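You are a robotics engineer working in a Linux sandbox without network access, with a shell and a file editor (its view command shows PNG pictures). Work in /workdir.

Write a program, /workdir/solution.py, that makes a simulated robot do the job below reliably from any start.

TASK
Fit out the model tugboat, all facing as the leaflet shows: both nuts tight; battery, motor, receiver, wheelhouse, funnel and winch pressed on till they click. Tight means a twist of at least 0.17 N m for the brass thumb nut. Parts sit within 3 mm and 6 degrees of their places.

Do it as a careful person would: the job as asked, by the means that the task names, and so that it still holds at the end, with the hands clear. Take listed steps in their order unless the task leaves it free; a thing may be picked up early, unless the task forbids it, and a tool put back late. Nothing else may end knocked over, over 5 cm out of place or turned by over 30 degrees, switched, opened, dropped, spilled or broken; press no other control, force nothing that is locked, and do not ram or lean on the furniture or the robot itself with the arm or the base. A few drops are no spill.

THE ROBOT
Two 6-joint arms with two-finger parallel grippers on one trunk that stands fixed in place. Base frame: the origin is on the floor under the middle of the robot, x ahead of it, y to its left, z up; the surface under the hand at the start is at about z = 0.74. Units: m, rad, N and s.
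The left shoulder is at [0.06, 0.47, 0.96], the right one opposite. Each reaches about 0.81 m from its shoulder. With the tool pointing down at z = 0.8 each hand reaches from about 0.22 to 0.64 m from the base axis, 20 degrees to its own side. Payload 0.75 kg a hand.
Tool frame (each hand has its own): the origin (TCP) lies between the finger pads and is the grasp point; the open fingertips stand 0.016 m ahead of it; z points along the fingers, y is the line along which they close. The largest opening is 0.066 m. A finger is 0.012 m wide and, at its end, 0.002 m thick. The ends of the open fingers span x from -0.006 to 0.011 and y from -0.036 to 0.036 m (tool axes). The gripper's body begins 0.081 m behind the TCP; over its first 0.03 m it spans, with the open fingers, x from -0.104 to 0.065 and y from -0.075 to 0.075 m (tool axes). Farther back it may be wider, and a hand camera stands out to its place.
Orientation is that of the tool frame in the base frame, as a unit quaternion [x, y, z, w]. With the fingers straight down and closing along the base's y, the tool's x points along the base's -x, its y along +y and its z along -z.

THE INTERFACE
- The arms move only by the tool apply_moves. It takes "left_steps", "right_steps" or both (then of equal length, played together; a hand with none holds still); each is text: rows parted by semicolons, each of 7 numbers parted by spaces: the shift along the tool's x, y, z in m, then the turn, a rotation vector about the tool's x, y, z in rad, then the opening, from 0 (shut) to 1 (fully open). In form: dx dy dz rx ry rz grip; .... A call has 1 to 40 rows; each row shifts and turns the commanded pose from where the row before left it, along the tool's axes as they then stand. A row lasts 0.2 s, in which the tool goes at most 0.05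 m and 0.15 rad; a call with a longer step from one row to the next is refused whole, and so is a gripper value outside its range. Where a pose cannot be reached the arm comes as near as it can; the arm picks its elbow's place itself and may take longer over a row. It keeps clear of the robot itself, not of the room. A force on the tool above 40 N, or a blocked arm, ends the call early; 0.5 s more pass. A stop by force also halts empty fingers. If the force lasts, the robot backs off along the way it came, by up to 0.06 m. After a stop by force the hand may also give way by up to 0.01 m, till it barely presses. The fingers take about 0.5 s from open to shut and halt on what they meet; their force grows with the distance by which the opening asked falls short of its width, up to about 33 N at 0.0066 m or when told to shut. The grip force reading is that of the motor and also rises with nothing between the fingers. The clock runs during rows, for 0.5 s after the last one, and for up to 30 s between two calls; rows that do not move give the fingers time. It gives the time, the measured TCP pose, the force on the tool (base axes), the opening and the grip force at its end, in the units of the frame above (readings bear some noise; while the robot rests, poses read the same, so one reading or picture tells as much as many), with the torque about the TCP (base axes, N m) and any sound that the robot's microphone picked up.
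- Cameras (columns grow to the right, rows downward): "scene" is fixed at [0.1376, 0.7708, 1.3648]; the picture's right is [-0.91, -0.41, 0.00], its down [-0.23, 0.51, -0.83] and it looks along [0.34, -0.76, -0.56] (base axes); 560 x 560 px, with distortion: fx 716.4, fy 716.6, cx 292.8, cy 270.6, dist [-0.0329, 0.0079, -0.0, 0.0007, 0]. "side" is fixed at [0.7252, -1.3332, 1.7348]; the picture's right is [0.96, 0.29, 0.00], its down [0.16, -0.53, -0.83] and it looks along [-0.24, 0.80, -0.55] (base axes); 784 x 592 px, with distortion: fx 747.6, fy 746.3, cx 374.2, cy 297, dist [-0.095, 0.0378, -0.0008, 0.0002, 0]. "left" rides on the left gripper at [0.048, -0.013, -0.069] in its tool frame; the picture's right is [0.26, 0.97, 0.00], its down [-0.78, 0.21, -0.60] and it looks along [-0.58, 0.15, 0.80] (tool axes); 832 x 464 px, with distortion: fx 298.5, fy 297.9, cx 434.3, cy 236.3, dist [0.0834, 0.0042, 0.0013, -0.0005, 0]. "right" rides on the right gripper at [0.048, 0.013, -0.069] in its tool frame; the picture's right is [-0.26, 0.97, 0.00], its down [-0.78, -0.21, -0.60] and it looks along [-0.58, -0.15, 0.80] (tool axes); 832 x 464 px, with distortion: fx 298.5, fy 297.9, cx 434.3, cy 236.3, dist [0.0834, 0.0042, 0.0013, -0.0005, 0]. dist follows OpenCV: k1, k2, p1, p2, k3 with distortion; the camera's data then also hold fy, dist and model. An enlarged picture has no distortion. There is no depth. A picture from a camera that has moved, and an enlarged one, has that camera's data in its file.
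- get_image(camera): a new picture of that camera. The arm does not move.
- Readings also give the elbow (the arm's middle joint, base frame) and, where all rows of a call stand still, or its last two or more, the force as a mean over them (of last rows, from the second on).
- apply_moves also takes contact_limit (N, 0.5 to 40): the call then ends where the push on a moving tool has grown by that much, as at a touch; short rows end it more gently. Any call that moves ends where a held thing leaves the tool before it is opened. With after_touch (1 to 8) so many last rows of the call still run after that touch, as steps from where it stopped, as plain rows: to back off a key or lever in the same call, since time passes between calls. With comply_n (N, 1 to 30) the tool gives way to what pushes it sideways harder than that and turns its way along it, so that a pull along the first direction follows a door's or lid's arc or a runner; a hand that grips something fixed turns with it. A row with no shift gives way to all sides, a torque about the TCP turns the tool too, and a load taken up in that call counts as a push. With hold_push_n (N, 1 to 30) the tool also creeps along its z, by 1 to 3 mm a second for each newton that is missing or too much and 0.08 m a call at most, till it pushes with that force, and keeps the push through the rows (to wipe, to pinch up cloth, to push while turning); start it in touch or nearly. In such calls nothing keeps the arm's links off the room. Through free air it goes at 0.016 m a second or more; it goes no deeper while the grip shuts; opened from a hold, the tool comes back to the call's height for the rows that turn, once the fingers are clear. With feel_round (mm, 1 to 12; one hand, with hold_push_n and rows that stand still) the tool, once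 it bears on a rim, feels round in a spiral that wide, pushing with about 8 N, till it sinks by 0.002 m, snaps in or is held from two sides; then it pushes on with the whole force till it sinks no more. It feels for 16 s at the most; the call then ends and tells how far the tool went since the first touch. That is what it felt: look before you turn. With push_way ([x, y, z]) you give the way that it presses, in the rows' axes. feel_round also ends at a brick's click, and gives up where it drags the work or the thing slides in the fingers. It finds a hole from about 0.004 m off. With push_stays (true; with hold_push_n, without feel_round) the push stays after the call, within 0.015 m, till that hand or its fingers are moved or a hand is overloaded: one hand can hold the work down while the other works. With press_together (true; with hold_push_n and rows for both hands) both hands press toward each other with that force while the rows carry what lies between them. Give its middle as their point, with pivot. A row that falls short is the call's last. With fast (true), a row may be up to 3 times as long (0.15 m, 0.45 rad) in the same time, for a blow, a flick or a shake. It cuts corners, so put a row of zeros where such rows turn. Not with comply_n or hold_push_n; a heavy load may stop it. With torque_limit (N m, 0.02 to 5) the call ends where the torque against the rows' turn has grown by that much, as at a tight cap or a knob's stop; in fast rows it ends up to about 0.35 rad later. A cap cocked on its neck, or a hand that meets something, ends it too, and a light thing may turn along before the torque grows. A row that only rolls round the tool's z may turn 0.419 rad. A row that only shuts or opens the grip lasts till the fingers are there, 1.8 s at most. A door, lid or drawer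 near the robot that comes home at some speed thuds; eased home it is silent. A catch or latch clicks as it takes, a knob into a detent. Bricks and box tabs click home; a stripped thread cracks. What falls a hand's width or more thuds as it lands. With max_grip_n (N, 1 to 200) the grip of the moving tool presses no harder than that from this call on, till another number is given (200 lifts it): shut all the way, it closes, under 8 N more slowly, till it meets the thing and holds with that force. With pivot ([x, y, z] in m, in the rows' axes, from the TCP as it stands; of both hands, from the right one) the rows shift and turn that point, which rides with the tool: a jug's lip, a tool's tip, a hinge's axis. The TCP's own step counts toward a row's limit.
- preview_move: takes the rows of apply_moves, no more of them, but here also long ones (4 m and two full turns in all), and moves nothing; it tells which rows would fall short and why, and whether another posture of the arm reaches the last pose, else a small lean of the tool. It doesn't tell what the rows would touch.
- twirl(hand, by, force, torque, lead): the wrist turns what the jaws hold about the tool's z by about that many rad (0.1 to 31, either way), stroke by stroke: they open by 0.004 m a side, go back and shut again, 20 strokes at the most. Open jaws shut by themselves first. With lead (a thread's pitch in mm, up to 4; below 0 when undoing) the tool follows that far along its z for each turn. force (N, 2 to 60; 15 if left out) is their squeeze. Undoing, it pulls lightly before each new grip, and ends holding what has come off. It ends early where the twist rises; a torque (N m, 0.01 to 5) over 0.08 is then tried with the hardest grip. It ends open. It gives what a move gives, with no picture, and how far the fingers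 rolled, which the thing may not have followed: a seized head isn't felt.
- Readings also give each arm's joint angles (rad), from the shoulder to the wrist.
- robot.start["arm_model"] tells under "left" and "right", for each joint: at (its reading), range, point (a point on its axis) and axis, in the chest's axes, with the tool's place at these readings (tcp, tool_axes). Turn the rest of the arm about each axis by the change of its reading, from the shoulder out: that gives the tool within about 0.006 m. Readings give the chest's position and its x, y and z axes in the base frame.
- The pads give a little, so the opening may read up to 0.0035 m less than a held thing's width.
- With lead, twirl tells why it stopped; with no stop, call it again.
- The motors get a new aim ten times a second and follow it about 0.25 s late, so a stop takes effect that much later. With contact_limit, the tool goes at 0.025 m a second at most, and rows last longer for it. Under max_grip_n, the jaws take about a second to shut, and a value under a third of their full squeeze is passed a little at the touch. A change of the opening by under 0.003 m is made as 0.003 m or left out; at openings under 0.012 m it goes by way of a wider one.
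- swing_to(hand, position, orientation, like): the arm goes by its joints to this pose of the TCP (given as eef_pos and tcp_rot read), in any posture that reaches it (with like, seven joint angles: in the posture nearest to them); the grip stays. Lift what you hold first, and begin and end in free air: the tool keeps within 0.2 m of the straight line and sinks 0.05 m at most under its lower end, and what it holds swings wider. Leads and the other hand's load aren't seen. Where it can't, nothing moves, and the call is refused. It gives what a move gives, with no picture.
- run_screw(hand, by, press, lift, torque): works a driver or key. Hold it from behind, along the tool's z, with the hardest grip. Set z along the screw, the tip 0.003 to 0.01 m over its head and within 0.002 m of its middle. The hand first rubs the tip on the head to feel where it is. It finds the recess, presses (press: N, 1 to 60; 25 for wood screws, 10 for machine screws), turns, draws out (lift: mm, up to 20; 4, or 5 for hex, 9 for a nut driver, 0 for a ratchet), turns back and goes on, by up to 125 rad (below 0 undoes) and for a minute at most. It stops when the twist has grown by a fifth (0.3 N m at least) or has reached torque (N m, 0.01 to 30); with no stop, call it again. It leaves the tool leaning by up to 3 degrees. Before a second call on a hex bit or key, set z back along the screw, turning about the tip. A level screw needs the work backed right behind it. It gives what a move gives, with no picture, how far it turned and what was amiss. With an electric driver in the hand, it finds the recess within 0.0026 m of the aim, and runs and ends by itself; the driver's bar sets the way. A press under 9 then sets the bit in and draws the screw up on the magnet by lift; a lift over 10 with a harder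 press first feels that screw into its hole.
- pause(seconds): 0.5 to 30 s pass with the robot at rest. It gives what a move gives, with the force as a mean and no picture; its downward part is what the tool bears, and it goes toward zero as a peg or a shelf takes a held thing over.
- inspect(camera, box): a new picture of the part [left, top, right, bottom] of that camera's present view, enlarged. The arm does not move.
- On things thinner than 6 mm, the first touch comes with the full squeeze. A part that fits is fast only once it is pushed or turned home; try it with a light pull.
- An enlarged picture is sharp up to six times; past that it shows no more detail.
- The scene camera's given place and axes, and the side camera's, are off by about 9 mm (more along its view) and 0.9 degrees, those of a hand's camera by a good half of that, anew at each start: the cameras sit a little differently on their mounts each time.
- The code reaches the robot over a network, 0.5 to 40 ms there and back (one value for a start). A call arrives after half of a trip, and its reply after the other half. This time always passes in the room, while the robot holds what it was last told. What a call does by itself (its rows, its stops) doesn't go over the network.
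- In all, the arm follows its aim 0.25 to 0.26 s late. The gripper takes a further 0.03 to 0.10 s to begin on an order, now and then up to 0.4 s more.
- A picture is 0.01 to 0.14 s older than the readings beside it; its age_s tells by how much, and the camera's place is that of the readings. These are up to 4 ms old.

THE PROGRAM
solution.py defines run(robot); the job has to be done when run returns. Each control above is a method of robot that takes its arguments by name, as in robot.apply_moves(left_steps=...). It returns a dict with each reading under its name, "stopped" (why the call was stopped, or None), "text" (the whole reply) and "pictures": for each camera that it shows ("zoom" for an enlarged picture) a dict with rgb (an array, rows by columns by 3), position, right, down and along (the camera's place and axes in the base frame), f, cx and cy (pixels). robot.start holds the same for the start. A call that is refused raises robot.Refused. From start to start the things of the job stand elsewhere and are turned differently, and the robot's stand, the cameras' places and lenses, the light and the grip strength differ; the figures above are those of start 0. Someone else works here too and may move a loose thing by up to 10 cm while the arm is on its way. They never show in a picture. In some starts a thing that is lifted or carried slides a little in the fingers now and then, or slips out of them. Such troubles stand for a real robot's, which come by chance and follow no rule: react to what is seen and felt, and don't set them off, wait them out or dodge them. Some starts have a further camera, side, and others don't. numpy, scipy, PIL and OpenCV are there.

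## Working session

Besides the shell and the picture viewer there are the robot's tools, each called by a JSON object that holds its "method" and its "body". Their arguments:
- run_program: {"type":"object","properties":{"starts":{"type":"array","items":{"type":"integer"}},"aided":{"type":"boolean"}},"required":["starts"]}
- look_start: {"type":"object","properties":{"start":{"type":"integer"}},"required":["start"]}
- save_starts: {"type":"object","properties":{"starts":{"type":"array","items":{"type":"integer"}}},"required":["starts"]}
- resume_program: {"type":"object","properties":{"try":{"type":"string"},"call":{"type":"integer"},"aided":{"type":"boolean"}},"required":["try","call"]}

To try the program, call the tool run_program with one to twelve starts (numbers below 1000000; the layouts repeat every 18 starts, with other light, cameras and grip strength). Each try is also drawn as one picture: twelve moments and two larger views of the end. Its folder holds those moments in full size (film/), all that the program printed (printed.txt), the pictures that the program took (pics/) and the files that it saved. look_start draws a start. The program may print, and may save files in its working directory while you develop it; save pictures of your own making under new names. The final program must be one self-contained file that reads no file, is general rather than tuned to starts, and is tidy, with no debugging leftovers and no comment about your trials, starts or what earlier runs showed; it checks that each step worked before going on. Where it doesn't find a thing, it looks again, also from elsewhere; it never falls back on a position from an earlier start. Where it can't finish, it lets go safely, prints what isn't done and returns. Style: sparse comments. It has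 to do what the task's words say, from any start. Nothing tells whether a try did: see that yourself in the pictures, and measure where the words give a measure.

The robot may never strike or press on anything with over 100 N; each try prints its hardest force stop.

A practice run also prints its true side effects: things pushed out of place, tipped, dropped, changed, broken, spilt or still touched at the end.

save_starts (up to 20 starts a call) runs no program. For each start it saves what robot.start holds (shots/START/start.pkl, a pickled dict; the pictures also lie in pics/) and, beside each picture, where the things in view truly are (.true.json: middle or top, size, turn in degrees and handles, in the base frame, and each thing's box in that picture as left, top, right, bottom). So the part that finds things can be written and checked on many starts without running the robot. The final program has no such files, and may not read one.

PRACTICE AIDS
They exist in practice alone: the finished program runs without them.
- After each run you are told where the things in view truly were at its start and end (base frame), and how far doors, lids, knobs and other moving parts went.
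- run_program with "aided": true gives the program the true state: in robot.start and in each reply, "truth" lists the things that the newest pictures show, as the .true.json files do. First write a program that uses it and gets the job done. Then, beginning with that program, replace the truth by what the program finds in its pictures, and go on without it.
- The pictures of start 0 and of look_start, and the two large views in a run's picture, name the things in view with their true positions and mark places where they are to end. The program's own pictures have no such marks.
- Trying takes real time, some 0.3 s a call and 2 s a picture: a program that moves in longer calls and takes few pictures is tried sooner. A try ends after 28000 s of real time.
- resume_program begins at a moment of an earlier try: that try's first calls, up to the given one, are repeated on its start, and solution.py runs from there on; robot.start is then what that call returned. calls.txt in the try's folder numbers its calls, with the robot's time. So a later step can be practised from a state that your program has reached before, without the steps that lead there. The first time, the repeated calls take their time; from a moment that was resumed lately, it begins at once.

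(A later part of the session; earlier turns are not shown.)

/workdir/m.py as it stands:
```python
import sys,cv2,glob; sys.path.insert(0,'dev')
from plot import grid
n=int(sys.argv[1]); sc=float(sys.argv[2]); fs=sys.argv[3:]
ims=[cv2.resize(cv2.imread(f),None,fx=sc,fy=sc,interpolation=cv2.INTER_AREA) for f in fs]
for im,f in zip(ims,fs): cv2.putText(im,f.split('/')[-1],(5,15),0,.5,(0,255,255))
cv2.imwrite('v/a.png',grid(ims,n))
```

View /workdir/v/a.png

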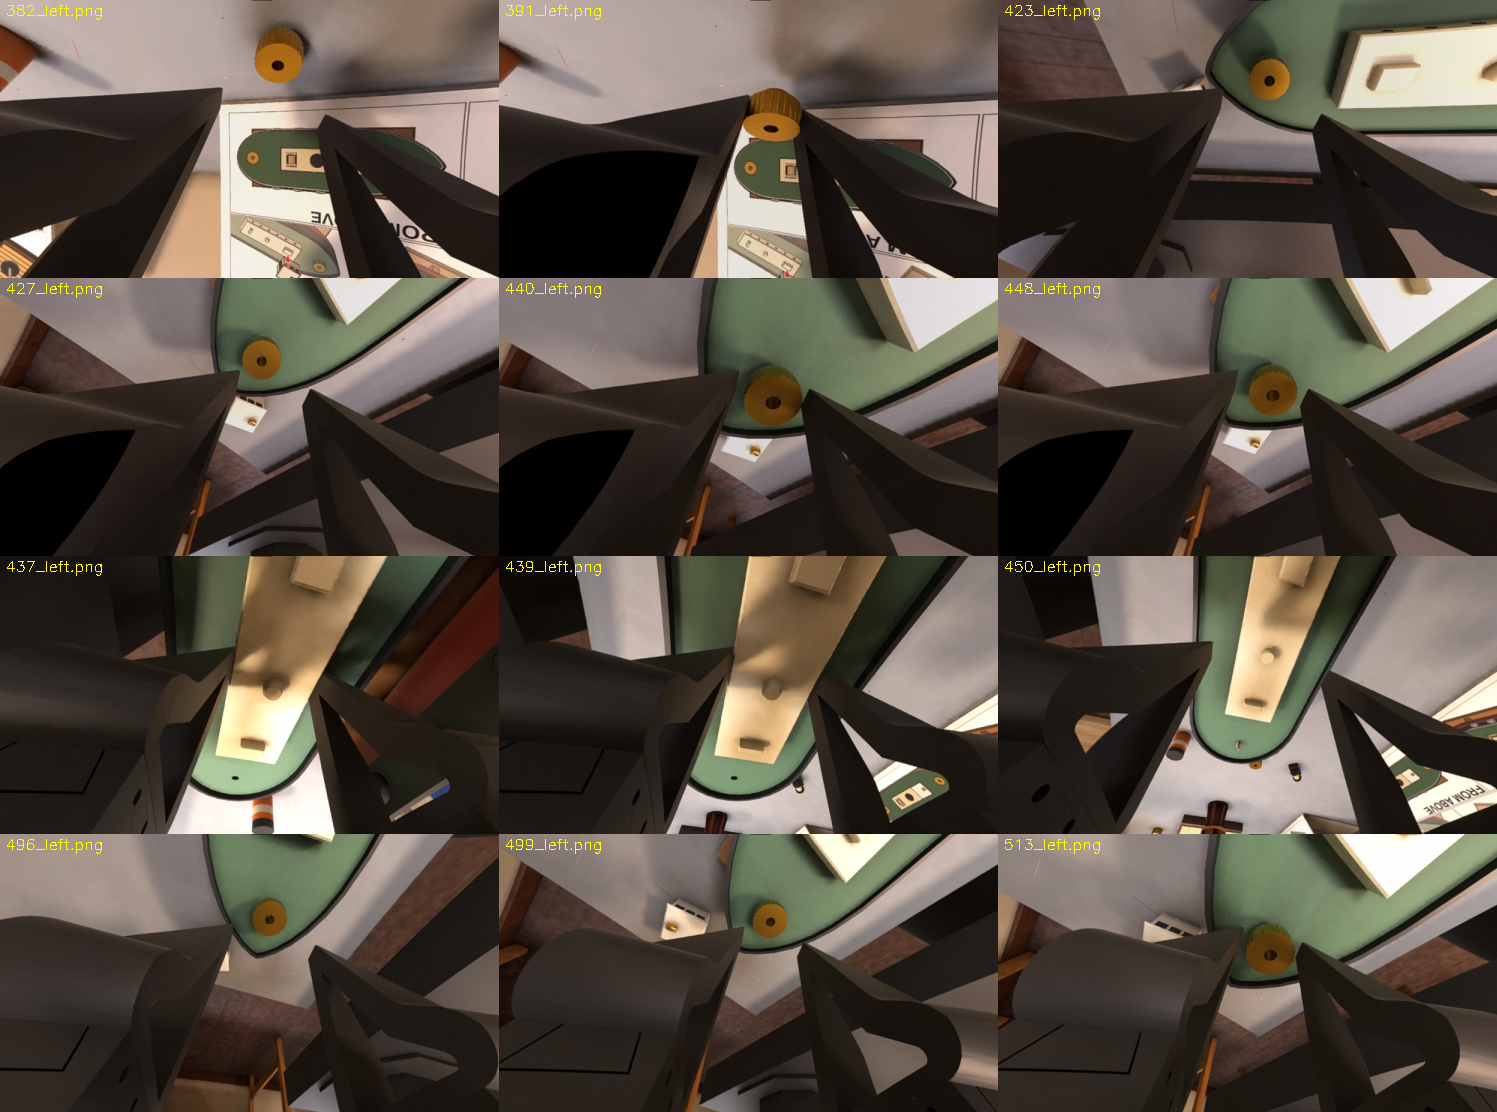

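{"method": "run_program", "body": {"starts": [144,146,148,151]}}

```text
start 144: the program ran to its end; ended at 1613 s after 776 calls; force stops 0; side effects: none; picture: runs/063_start144/film.png
truly, at the start (base frame, m): open tugboat hull middle [0.473, 0.038, 0.788], turned -96.0 degrees; green tugboat deck middle [0.31, 0.04, 0.754], turned -94.0 degrees; blue rudder servo middle [0.564, -0.174, 0.754], turned 40.0 degrees; ballast bar middle [0.611, -0.144, 0.748], turned -109.0 degrees; ballast bar middle [0.428, -0.24, 0.748], turned 72.0 degrees; yellow battery pack middle [0.284, 0.266, 0.754], turned 176.0 degrees; drive motor middle [0.604, 0.227, 0.755], turned 147.0 degrees; red radio receiver middle [0.525, 0.272, 0.748], turned 34.0 degrees; brass thumb nut middle [0.47, -0.18, 0.748], turned 79.0 degrees; brass thumb nut middle [0.254, -0.175, 0.748], turned 144.0 degrees; white wheelhouse middle [0.377, 0.323, 0.762], turned -44.0 degrees; orange funnel middle [0.591, -0.271, 0.761], turned 119.0 degrees; towing winch middle [0.536, -0.233, 0.753], turned 12.0 degrees; capstan drum middle [0.443, -0.39, 0.778], turned -90.0 degrees
truly, at the end (base frame, m): open tugboat hull middle [0.395, 0.042, 0.788], turned -90.0 degrees; green tugboat deck middle [0.395, 0.041, 0.836], turned -90.0 degrees; blue rudder servo middle [0.414, -0.058, 0.792], turned -90.0 degrees; ballast bar middle [0.429, 0.065, 0.786], turned -90.0 degrees; ballast bar middle [0.361, 0.065, 0.786], turned 90.0 degrees; yellow battery pack middle [0.395, 0.074, 0.793], turned -90.0 degrees; drive motor middle [0.395, -0.006, 0.793], turned -90.0 degrees; brass thumb nut middle [0.394, -0.088, 0.834], turned 92.0 degrees; brass thumb nut middle [0.395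, 0.162, 0.834], turned 31.0 degrees; white wheelhouse middle [0.396, 0.088, 0.866], turned -90.0 degrees; orange funnel middle [0.395, 0.034, 0.865], turned -167.0 degrees; towing winch middle [0.395, -0.012, 0.857], turned 90.0 degrees; brass crown nut middle [0.313, -0.58, 0.748], turned 90.0 degrees; capstan drum middle [0.443, -0.39, 0.778], turned -90.0 degrees; planked capstan base middle [0.453, -0.55, 0.798], turned -90.0 degrees; capstan bar middle [0.348, -0.775, 0.757], turned -88.0 degrees
The tugboat is fitted out.

start 146: the program ran to its end; ended at 1567 s after 778 calls; force stops 0; side effects: none; picture: runs/063_start146/film.png
truly, at the start (base frame, m): open tugboat hull middle [0.519, 0.167, 0.788], turned -88.0 degrees; green tugboat deck middle [0.357, 0.159, 0.754], turned -88.0 degrees; blue rudder servo middle [0.523, -0.207, 0.754], turned -27.0 degrees; ballast bar middle [0.591, -0.237, 0.748], turned -35.0 degrees; ballast bar middle [0.63, 0.138, 0.748], turned 61.0 degrees; yellow battery pack middle [0.614, 0.386, 0.754], turned -76.0 degrees; drive motor middle [0.49, 0.41, 0.755], turned -5.0 degrees; red radio receiver middle [0.659, 0.218, 0.748], turned 153.0 degrees; brass thumb nut middle [0.663, -0.062, 0.748], turned -127.0 degrees; brass thumb nut middle [0.405, -0.087, 0.748], turned -17.0 degrees; white wheelhouse middle [0.349, 0.406, 0.762], turned 152.0 degrees; orange funnel middle [0.641, 0.078, 0.761], turned -70.0 degrees; towing winch middle [0.383, -0.238, 0.753], turned -174.0 degrees; capstan drum middle [0.493, -0.29, 0.778], turned -90.0 degrees
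truly, at the end (base frame, m): open tugboat hull middle [0.367, 0.176, 0.788], turned -82.0 degrees; green tugboat deck middle [0.366, 0.176, 0.836], turned -82.0 degrees; blue rudder servo middle [0.401, 0.08, 0.792], turned -83.0 degrees; ballast bar middle [0.33, 0.194, 0.786], turned 98.0 degrees; ballast bar middle [0.398, 0.204, 0.786], turned 98.0 degrees; yellow battery pack middle [0.363, 0.208, 0.793], turned -82.0 degrees; drive motor middle [0.374, 0.128, 0.793], turned -82.0 degrees; red radio receiver middle [0.355, 0.261, 0.786], turned -82.0 degrees; brass thumb nut middle [0.385, 0.047, 0.834], turned 167.0 degrees; brass thumb nut middle [0.351, 0.295, 0.834], turned -174.0 degrees; white wheelhouse middle [0.36, 0.222, 0.866], turned -82.0 degrees; orange funnel middle [0.367, 0.169, 0.865], turned 20.0 degrees; towing winch middle [0.374, 0.123, 0.857], turned -82.0 degrees; brass crown nut middle [0.363, -0.48, 0.748], turned 90.0 degrees; capstan bar middle [0.398, -0.675, 0.757], turned -88.0 degrees; capstan bar middle [0.44, -0.675, 0.757], turned -93.0 degrees
Trying again: the deck is not where it was
Trying again: no grasp on the thumb nut leads on
Trying again: no grasp on the thumb nut leads on
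The tugboat is fitted out.

start 148: the program ran to its end; ended at 1673 s after 787 calls; force stops 0; side effects: none; picture: runs/063_start148/film.png
truly, at the start (base frame, m): open tugboat hull middle [0.483, 0.145, 0.788], turned -89.0 degrees; green tugboat deck middle [0.314, 0.12, 0.754], turned -96.0 degrees; blue rudder servo middle [0.577, -0.004, 0.754], turned -99.0 degrees; ballast bar middle [0.495, -0.081, 0.748], turned -131.0 degrees; ballast bar middle [0.59, 0.069, 0.748], turned -133.0 degrees; yellow battery pack middle [0.486, 0.38, 0.754], turned -109.0 degrees; drive motor middle [0.591, 0.203, 0.755], turned 117.0 degrees; red radio receiver middle [0.422, 0.349, 0.748], turned 94.0 degrees; brass thumb nut middle [0.306, -0.163, 0.748], turned -49.0 degrees; brass thumb nut middle [0.592, -0.123, 0.748], turned 141.0 degrees; white wheelhouse middle [0.299, 0.364, 0.762], turned -95.0 degrees; orange funnel middle [0.591, -0.066, 0.761], turned -119.0 degrees; towing winch middle [0.567, -0.245, 0.753], turned -166.0 degrees; capstan drum middle [0.443, -0.29, 0.778], turned -90.0 degrees; planked capstan base middle [0.453, -0.45, 0.798], turned -90.0 degrees; brass crown nut middle [0.313, -0.48, 0.748], turned 90.0 degrees
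truly, at the end (base frame, m): open tugboat hull middle [0.383, 0.143, 0.788], turned -87.0 degrees; green tugboat deck middle [0.383, 0.142, 0.836], turned -87.0 degrees; ballast bar middle [0.348, 0.165, 0.786], turned 93.0 degrees; ballast bar middle [0.416, 0.168, 0.786], turned -87.0 degrees; yellow battery pack middle [0.381, 0.175, 0.793], turned -87.0 degrees; drive motor middle [0.385, 0.095, 0.793], turned -87.0 degrees; red radio receiver middle [0.378, 0.229, 0.786], turned -87.0 degrees; brass thumb nut middle [0.389, 0.014, 0.834], turned 135.0 degrees; brass thumb nut middle [0.377, 0.263, 0.834], turned -155.0 degrees; white wheelhouse middle [0.381, 0.189, 0.866], turned -87.0 degrees; orange funnel middle [0.383, 0.135, 0.865], turned 130.0 degrees; towing winch middle [0.386, 0.089, 0.857], turned -87.0 degrees; brass crown nut middle [0.313, -0.48, 0.748], turned 90.0 degrees; planked capstan base middle [0.453, -0.45, 0.798], turned -90.0 degrees; capstan bar middle [0.348, -0.675, 0.757], turned -88.0 degrees; capstan bar middle [0.39, -0.675, 0.757], turned -93.0 degrees
Trying again: the ballast bar slipped out of the fingers
Trying again: the deck slipped out of the fingers
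Trying again: the thumb nut slipped out of the fingers
The tugboat is fitted out.

start 151: the program ran to its end; ended at 1310 s after 631 calls; force stops 0; side effects: none; picture: runs/063_start151/film.png
truly, at the start (base frame, m): open tugboat hull middle [0.534, 0.239, 0.788], turned 84.0 degrees; green tugboat deck middle [0.311, 0.162, 0.754], turned -90.0 degrees; blue rudder servo middle [0.509, -0.255, 0.754], turned -79.0 degrees; ballast bar middle [0.502, -0.117, 0.748], turned 2.0 degrees; ballast bar middle [0.416, 0.189, 0.748], turned 117.0 degrees; yellow battery pack middle [0.415, 0.339, 0.754], turned -120.0 degrees; drive motor middle [0.507, 0.452, 0.755], turned 59.0 degrees; red radio receiver middle [0.244, 0.375, 0.748], turned 143.0 degrees; brass thumb nut middle [0.451, -0.014, 0.748], turned 142.0 degrees; brass thumb nut middle [0.576, 0.029, 0.748], turned 145.0 degrees; white wheelhouse middle [0.352, 0.421, 0.762], turned -110.0 degrees; orange funnel middle [0.409, 0.041, 0.761], turned 59.0 degrees; towing winch middle [0.302, -0.097, 0.753], turned -101.0 degrees; capstan drum middle [0.443, -0.29, 0.778], turned -90.0 degrees; tugboat leaflet middle [0.741, 0.087, 0.873], turned -95.0 degrees
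truly, at the end (base frame, m): open tugboat hull middle [0.509, 0.244, 0.788], turned 84.0 degrees; green tugboat deck middle [0.51, 0.245, 0.836], turned 84.0 degrees; blue rudder servo middle [0.5, 0.345, 0.792], turned 84.0 degrees; ballast bar middle [0.54, 0.218, 0.786], turned 84.0 degrees; ballast bar middle [0.473, 0.224, 0.786], turned -96.0 degrees; yellow battery pack middle [0.506, 0.212, 0.793], turned 84.0 degrees; drive motor middle [0.514, 0.292, 0.793], turned 84.0 degrees; red radio receiver middle [0.501, 0.158, 0.786], turned -96.0 degrees; brass thumb nut middle [0.497, 0.124, 0.834], turned 140.0 degrees; brass thumb nut middle [0.523, 0.373, 0.834], turned 89.0 degrees; white wheelhouse middle [0.505, 0.198, 0.866], turned 84.0 degrees; orange funnel middle [0.511, 0.252, 0.865], turned -19.0 degrees; towing winch middle [0.515, 0.298, 0.857], turned -96.0 degrees; brass crown nut middle [0.313, -0.48, 0.748], turned 90.0 degrees; capstan bar middle [0.348, -0.675, 0.757], turned -88.0 degrees; planked capstan base middle [0.453, -0.45, 0.798], turned -90.0 degrees
The tugboat is fitted out.
```

```bash
cd /workdir; for r in 062_start139 062_start143 063_start144 063_start148; do echo $r; ls runs/$r/pics/*.png | xargs -n1 basename | awk -F_ '$1>220 && $1<520' | tr '\n' ' '; echo; done; python3 m.py 4 0.45 runs/062_start139/pics/{223,234,251,301,305,317}_left.png runs/062_start143/pics/{356,360,371,380,401,410,414,426}_left.png
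```

```text
062_start139
223_left.png 230_left.png 232_left.png 234_left.png 251_left.png 270_right.png 277_right.png 294_left.png 301_left.png 303_left.png 305_left.png 317_left.png 325_left.png 335_left.png 337_left.png 339_left.png 353_left.png 355_left.png 364_left.png 366_left.png 378_left.png 382_left.png 391_left.png 404_left.png 412_left.png 414_left.png 423_left.png 427_left.png 440_left.png 448_left.png 461_left.png 470_left.png 481_left.png 490_left.png 499_left.png 512_right.png 519_right.png 
062_start143
226_left.png 228_left.png 230_left.png 250_left.png 258_left.png 272_left.png 281_left.png 283_left.png 285_left.png 304_left.png 324_right.png 333_right.png 348_left.png 356_left.png 358_left.png 360_left.png 371_left.png 380_left.png 388_left.png 401_left.png 410_left.png 412_left.png 414_left.png 426_left.png 428_left.png 437_left.png 439_left.png 450_left.png 456_right.png 463_right.png 477_left.png 485_left.png 487_left.png 496_left.png 499_left.png 513_left.png 
063_start144
229_left.png 241_left.png 248_left.png 251_left.png 253_left.png 262_left.png 266_left.png 275_left.png 278_left.png 280_left.png 295_left.png 303_left.png 317_left.png 325_left.png 328_left.png 330_left.png 343_left.png 361_right.png 367_right.png 369_right.png 371_right.png 382_right.png 389_left.png 396_left.png 398_left.png 400_left.png 417_left.png 420_left.png 428_left.png 430_left.png 442_left.png 447_left.png 466_left.png 481_left.png 489_left.png 492_left.png 503_left.png 507_left.png 
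063_start148
221_left.png 228_left.png 230_left.png 232_left.png 241_left.png 246_left.png 254_left.png 256_left.png 258_left.png 272_left.png 281_left.png 283_left.png 285_left.png 302_left.png 310_left.png 324_left.png 332_left.png 335_left.png 337_left.png 347_left.png 351_left.png 358_left.png 362_left.png 364_left.png 381_left.png 383_left.png 392_left.png 397_left.png 399_left.png 401_left.png 404_left.png 411_left.png 413_left.png 423_left.png 429_right.png 436_right.png 450_left.png 457_left.png 459_left.png 468_left.png 471_left.png 484_left.png 494_left.png 508_left.png 519_left.png 
```

View /workdir/v/a.png

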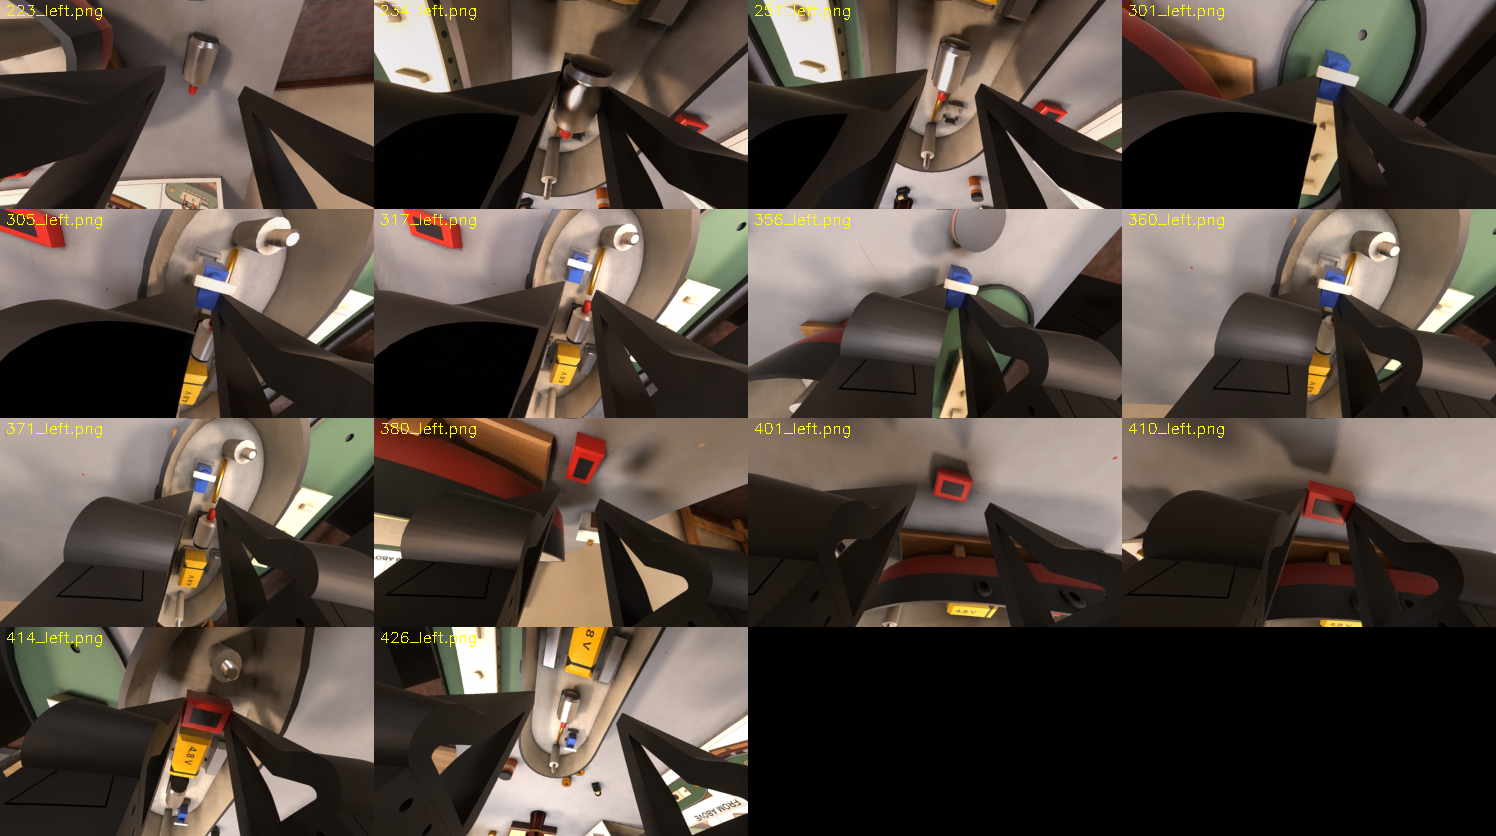

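```bash
cd /workdir; python3 m.py 4 0.45 runs/063_start144/pics/{343,396,400,417,420,428}_left.png runs/063_start148/pics/{302,324,337,347,351,358,364,381,383,392}_left.png; cmp solution.py sol_061.py && cmp solution.py runs/063_start151/solution.py && echo same; cat runs/06[23]_start*/printed.txt | sort | uniq -c; grep -n "open(\|np.load\|pickle\|truth\|imwrite" solution.py
```

```text
same
     12 The tugboat is fitted out.
      2 Trying again: no grasp on the thumb nut leads on
      1 Trying again: the ballast bar is not where it was
      2 Trying again: the ballast bar slipped out of the fingers
      1 Trying again: the deck is not where it was
      1 Trying again: the deck slipped out of the fingers
      1 Trying again: the fingers missed the ballast bar
      1 Trying again: the fingers missed the battery
      1 Trying again: the motor slipped out of the fingers
      3 Trying again: the thumb nut slipped out of the fingers
      1 Trying again: the wheelhouse is not where it was
1054:    def open(self, opening, **options):
2091:            arm.open(0)
2095:            arm.open(grasp.opening)
2131:        arm.open(FULL_OPEN if thing.kind is DECK else self.planner(thing).widest(arm.T, arm.grasp.width + 2 * GAP))
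2212:        arm.open(0.04)
2217:        arm.open(0.034)
2229:        arm.open(0)
2232:            arm.open(0.034)
2255:        arm.open(0.034)
```

View /workdir/v/a.png

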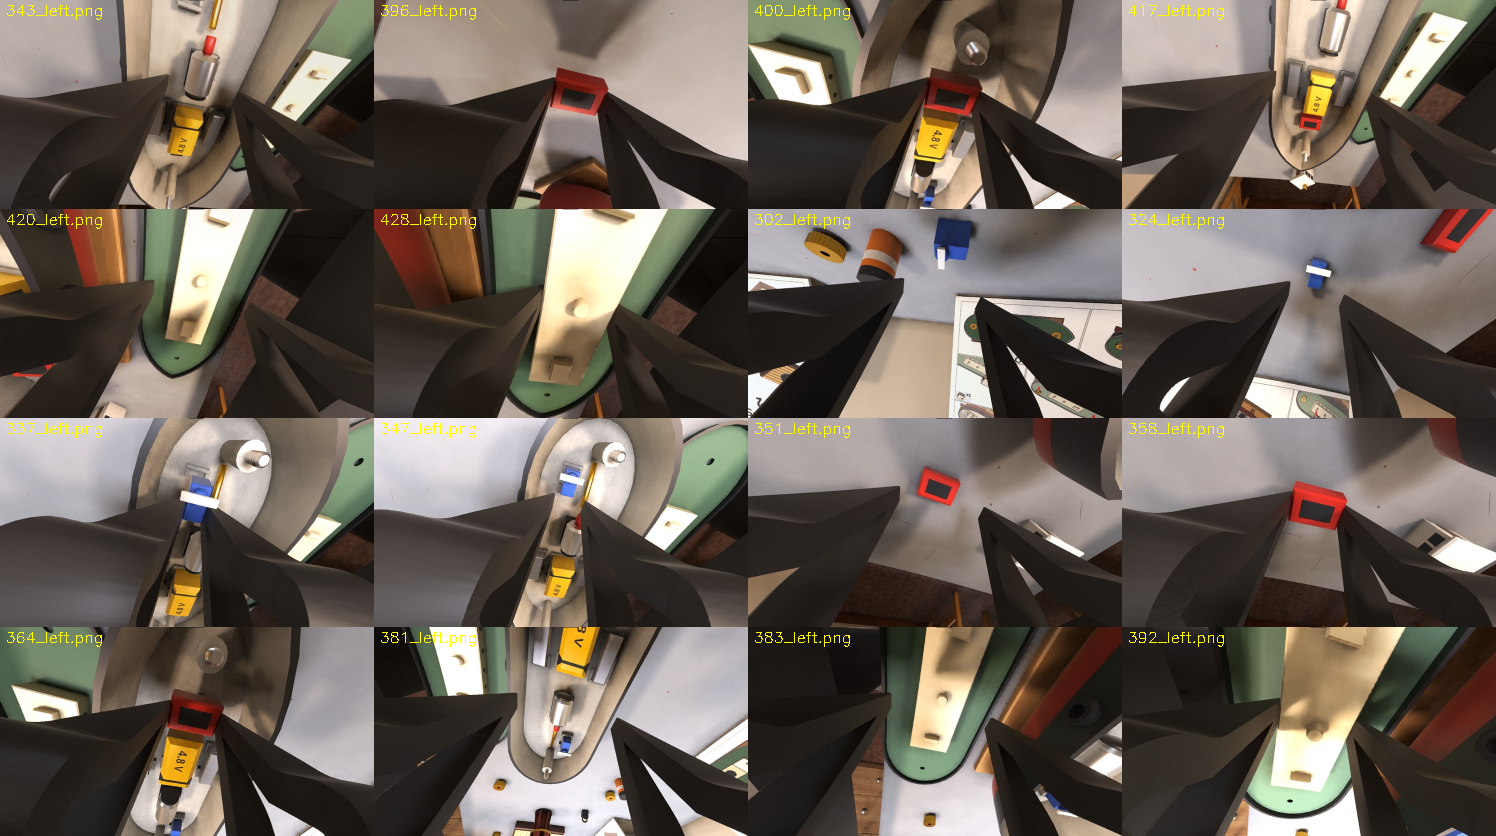

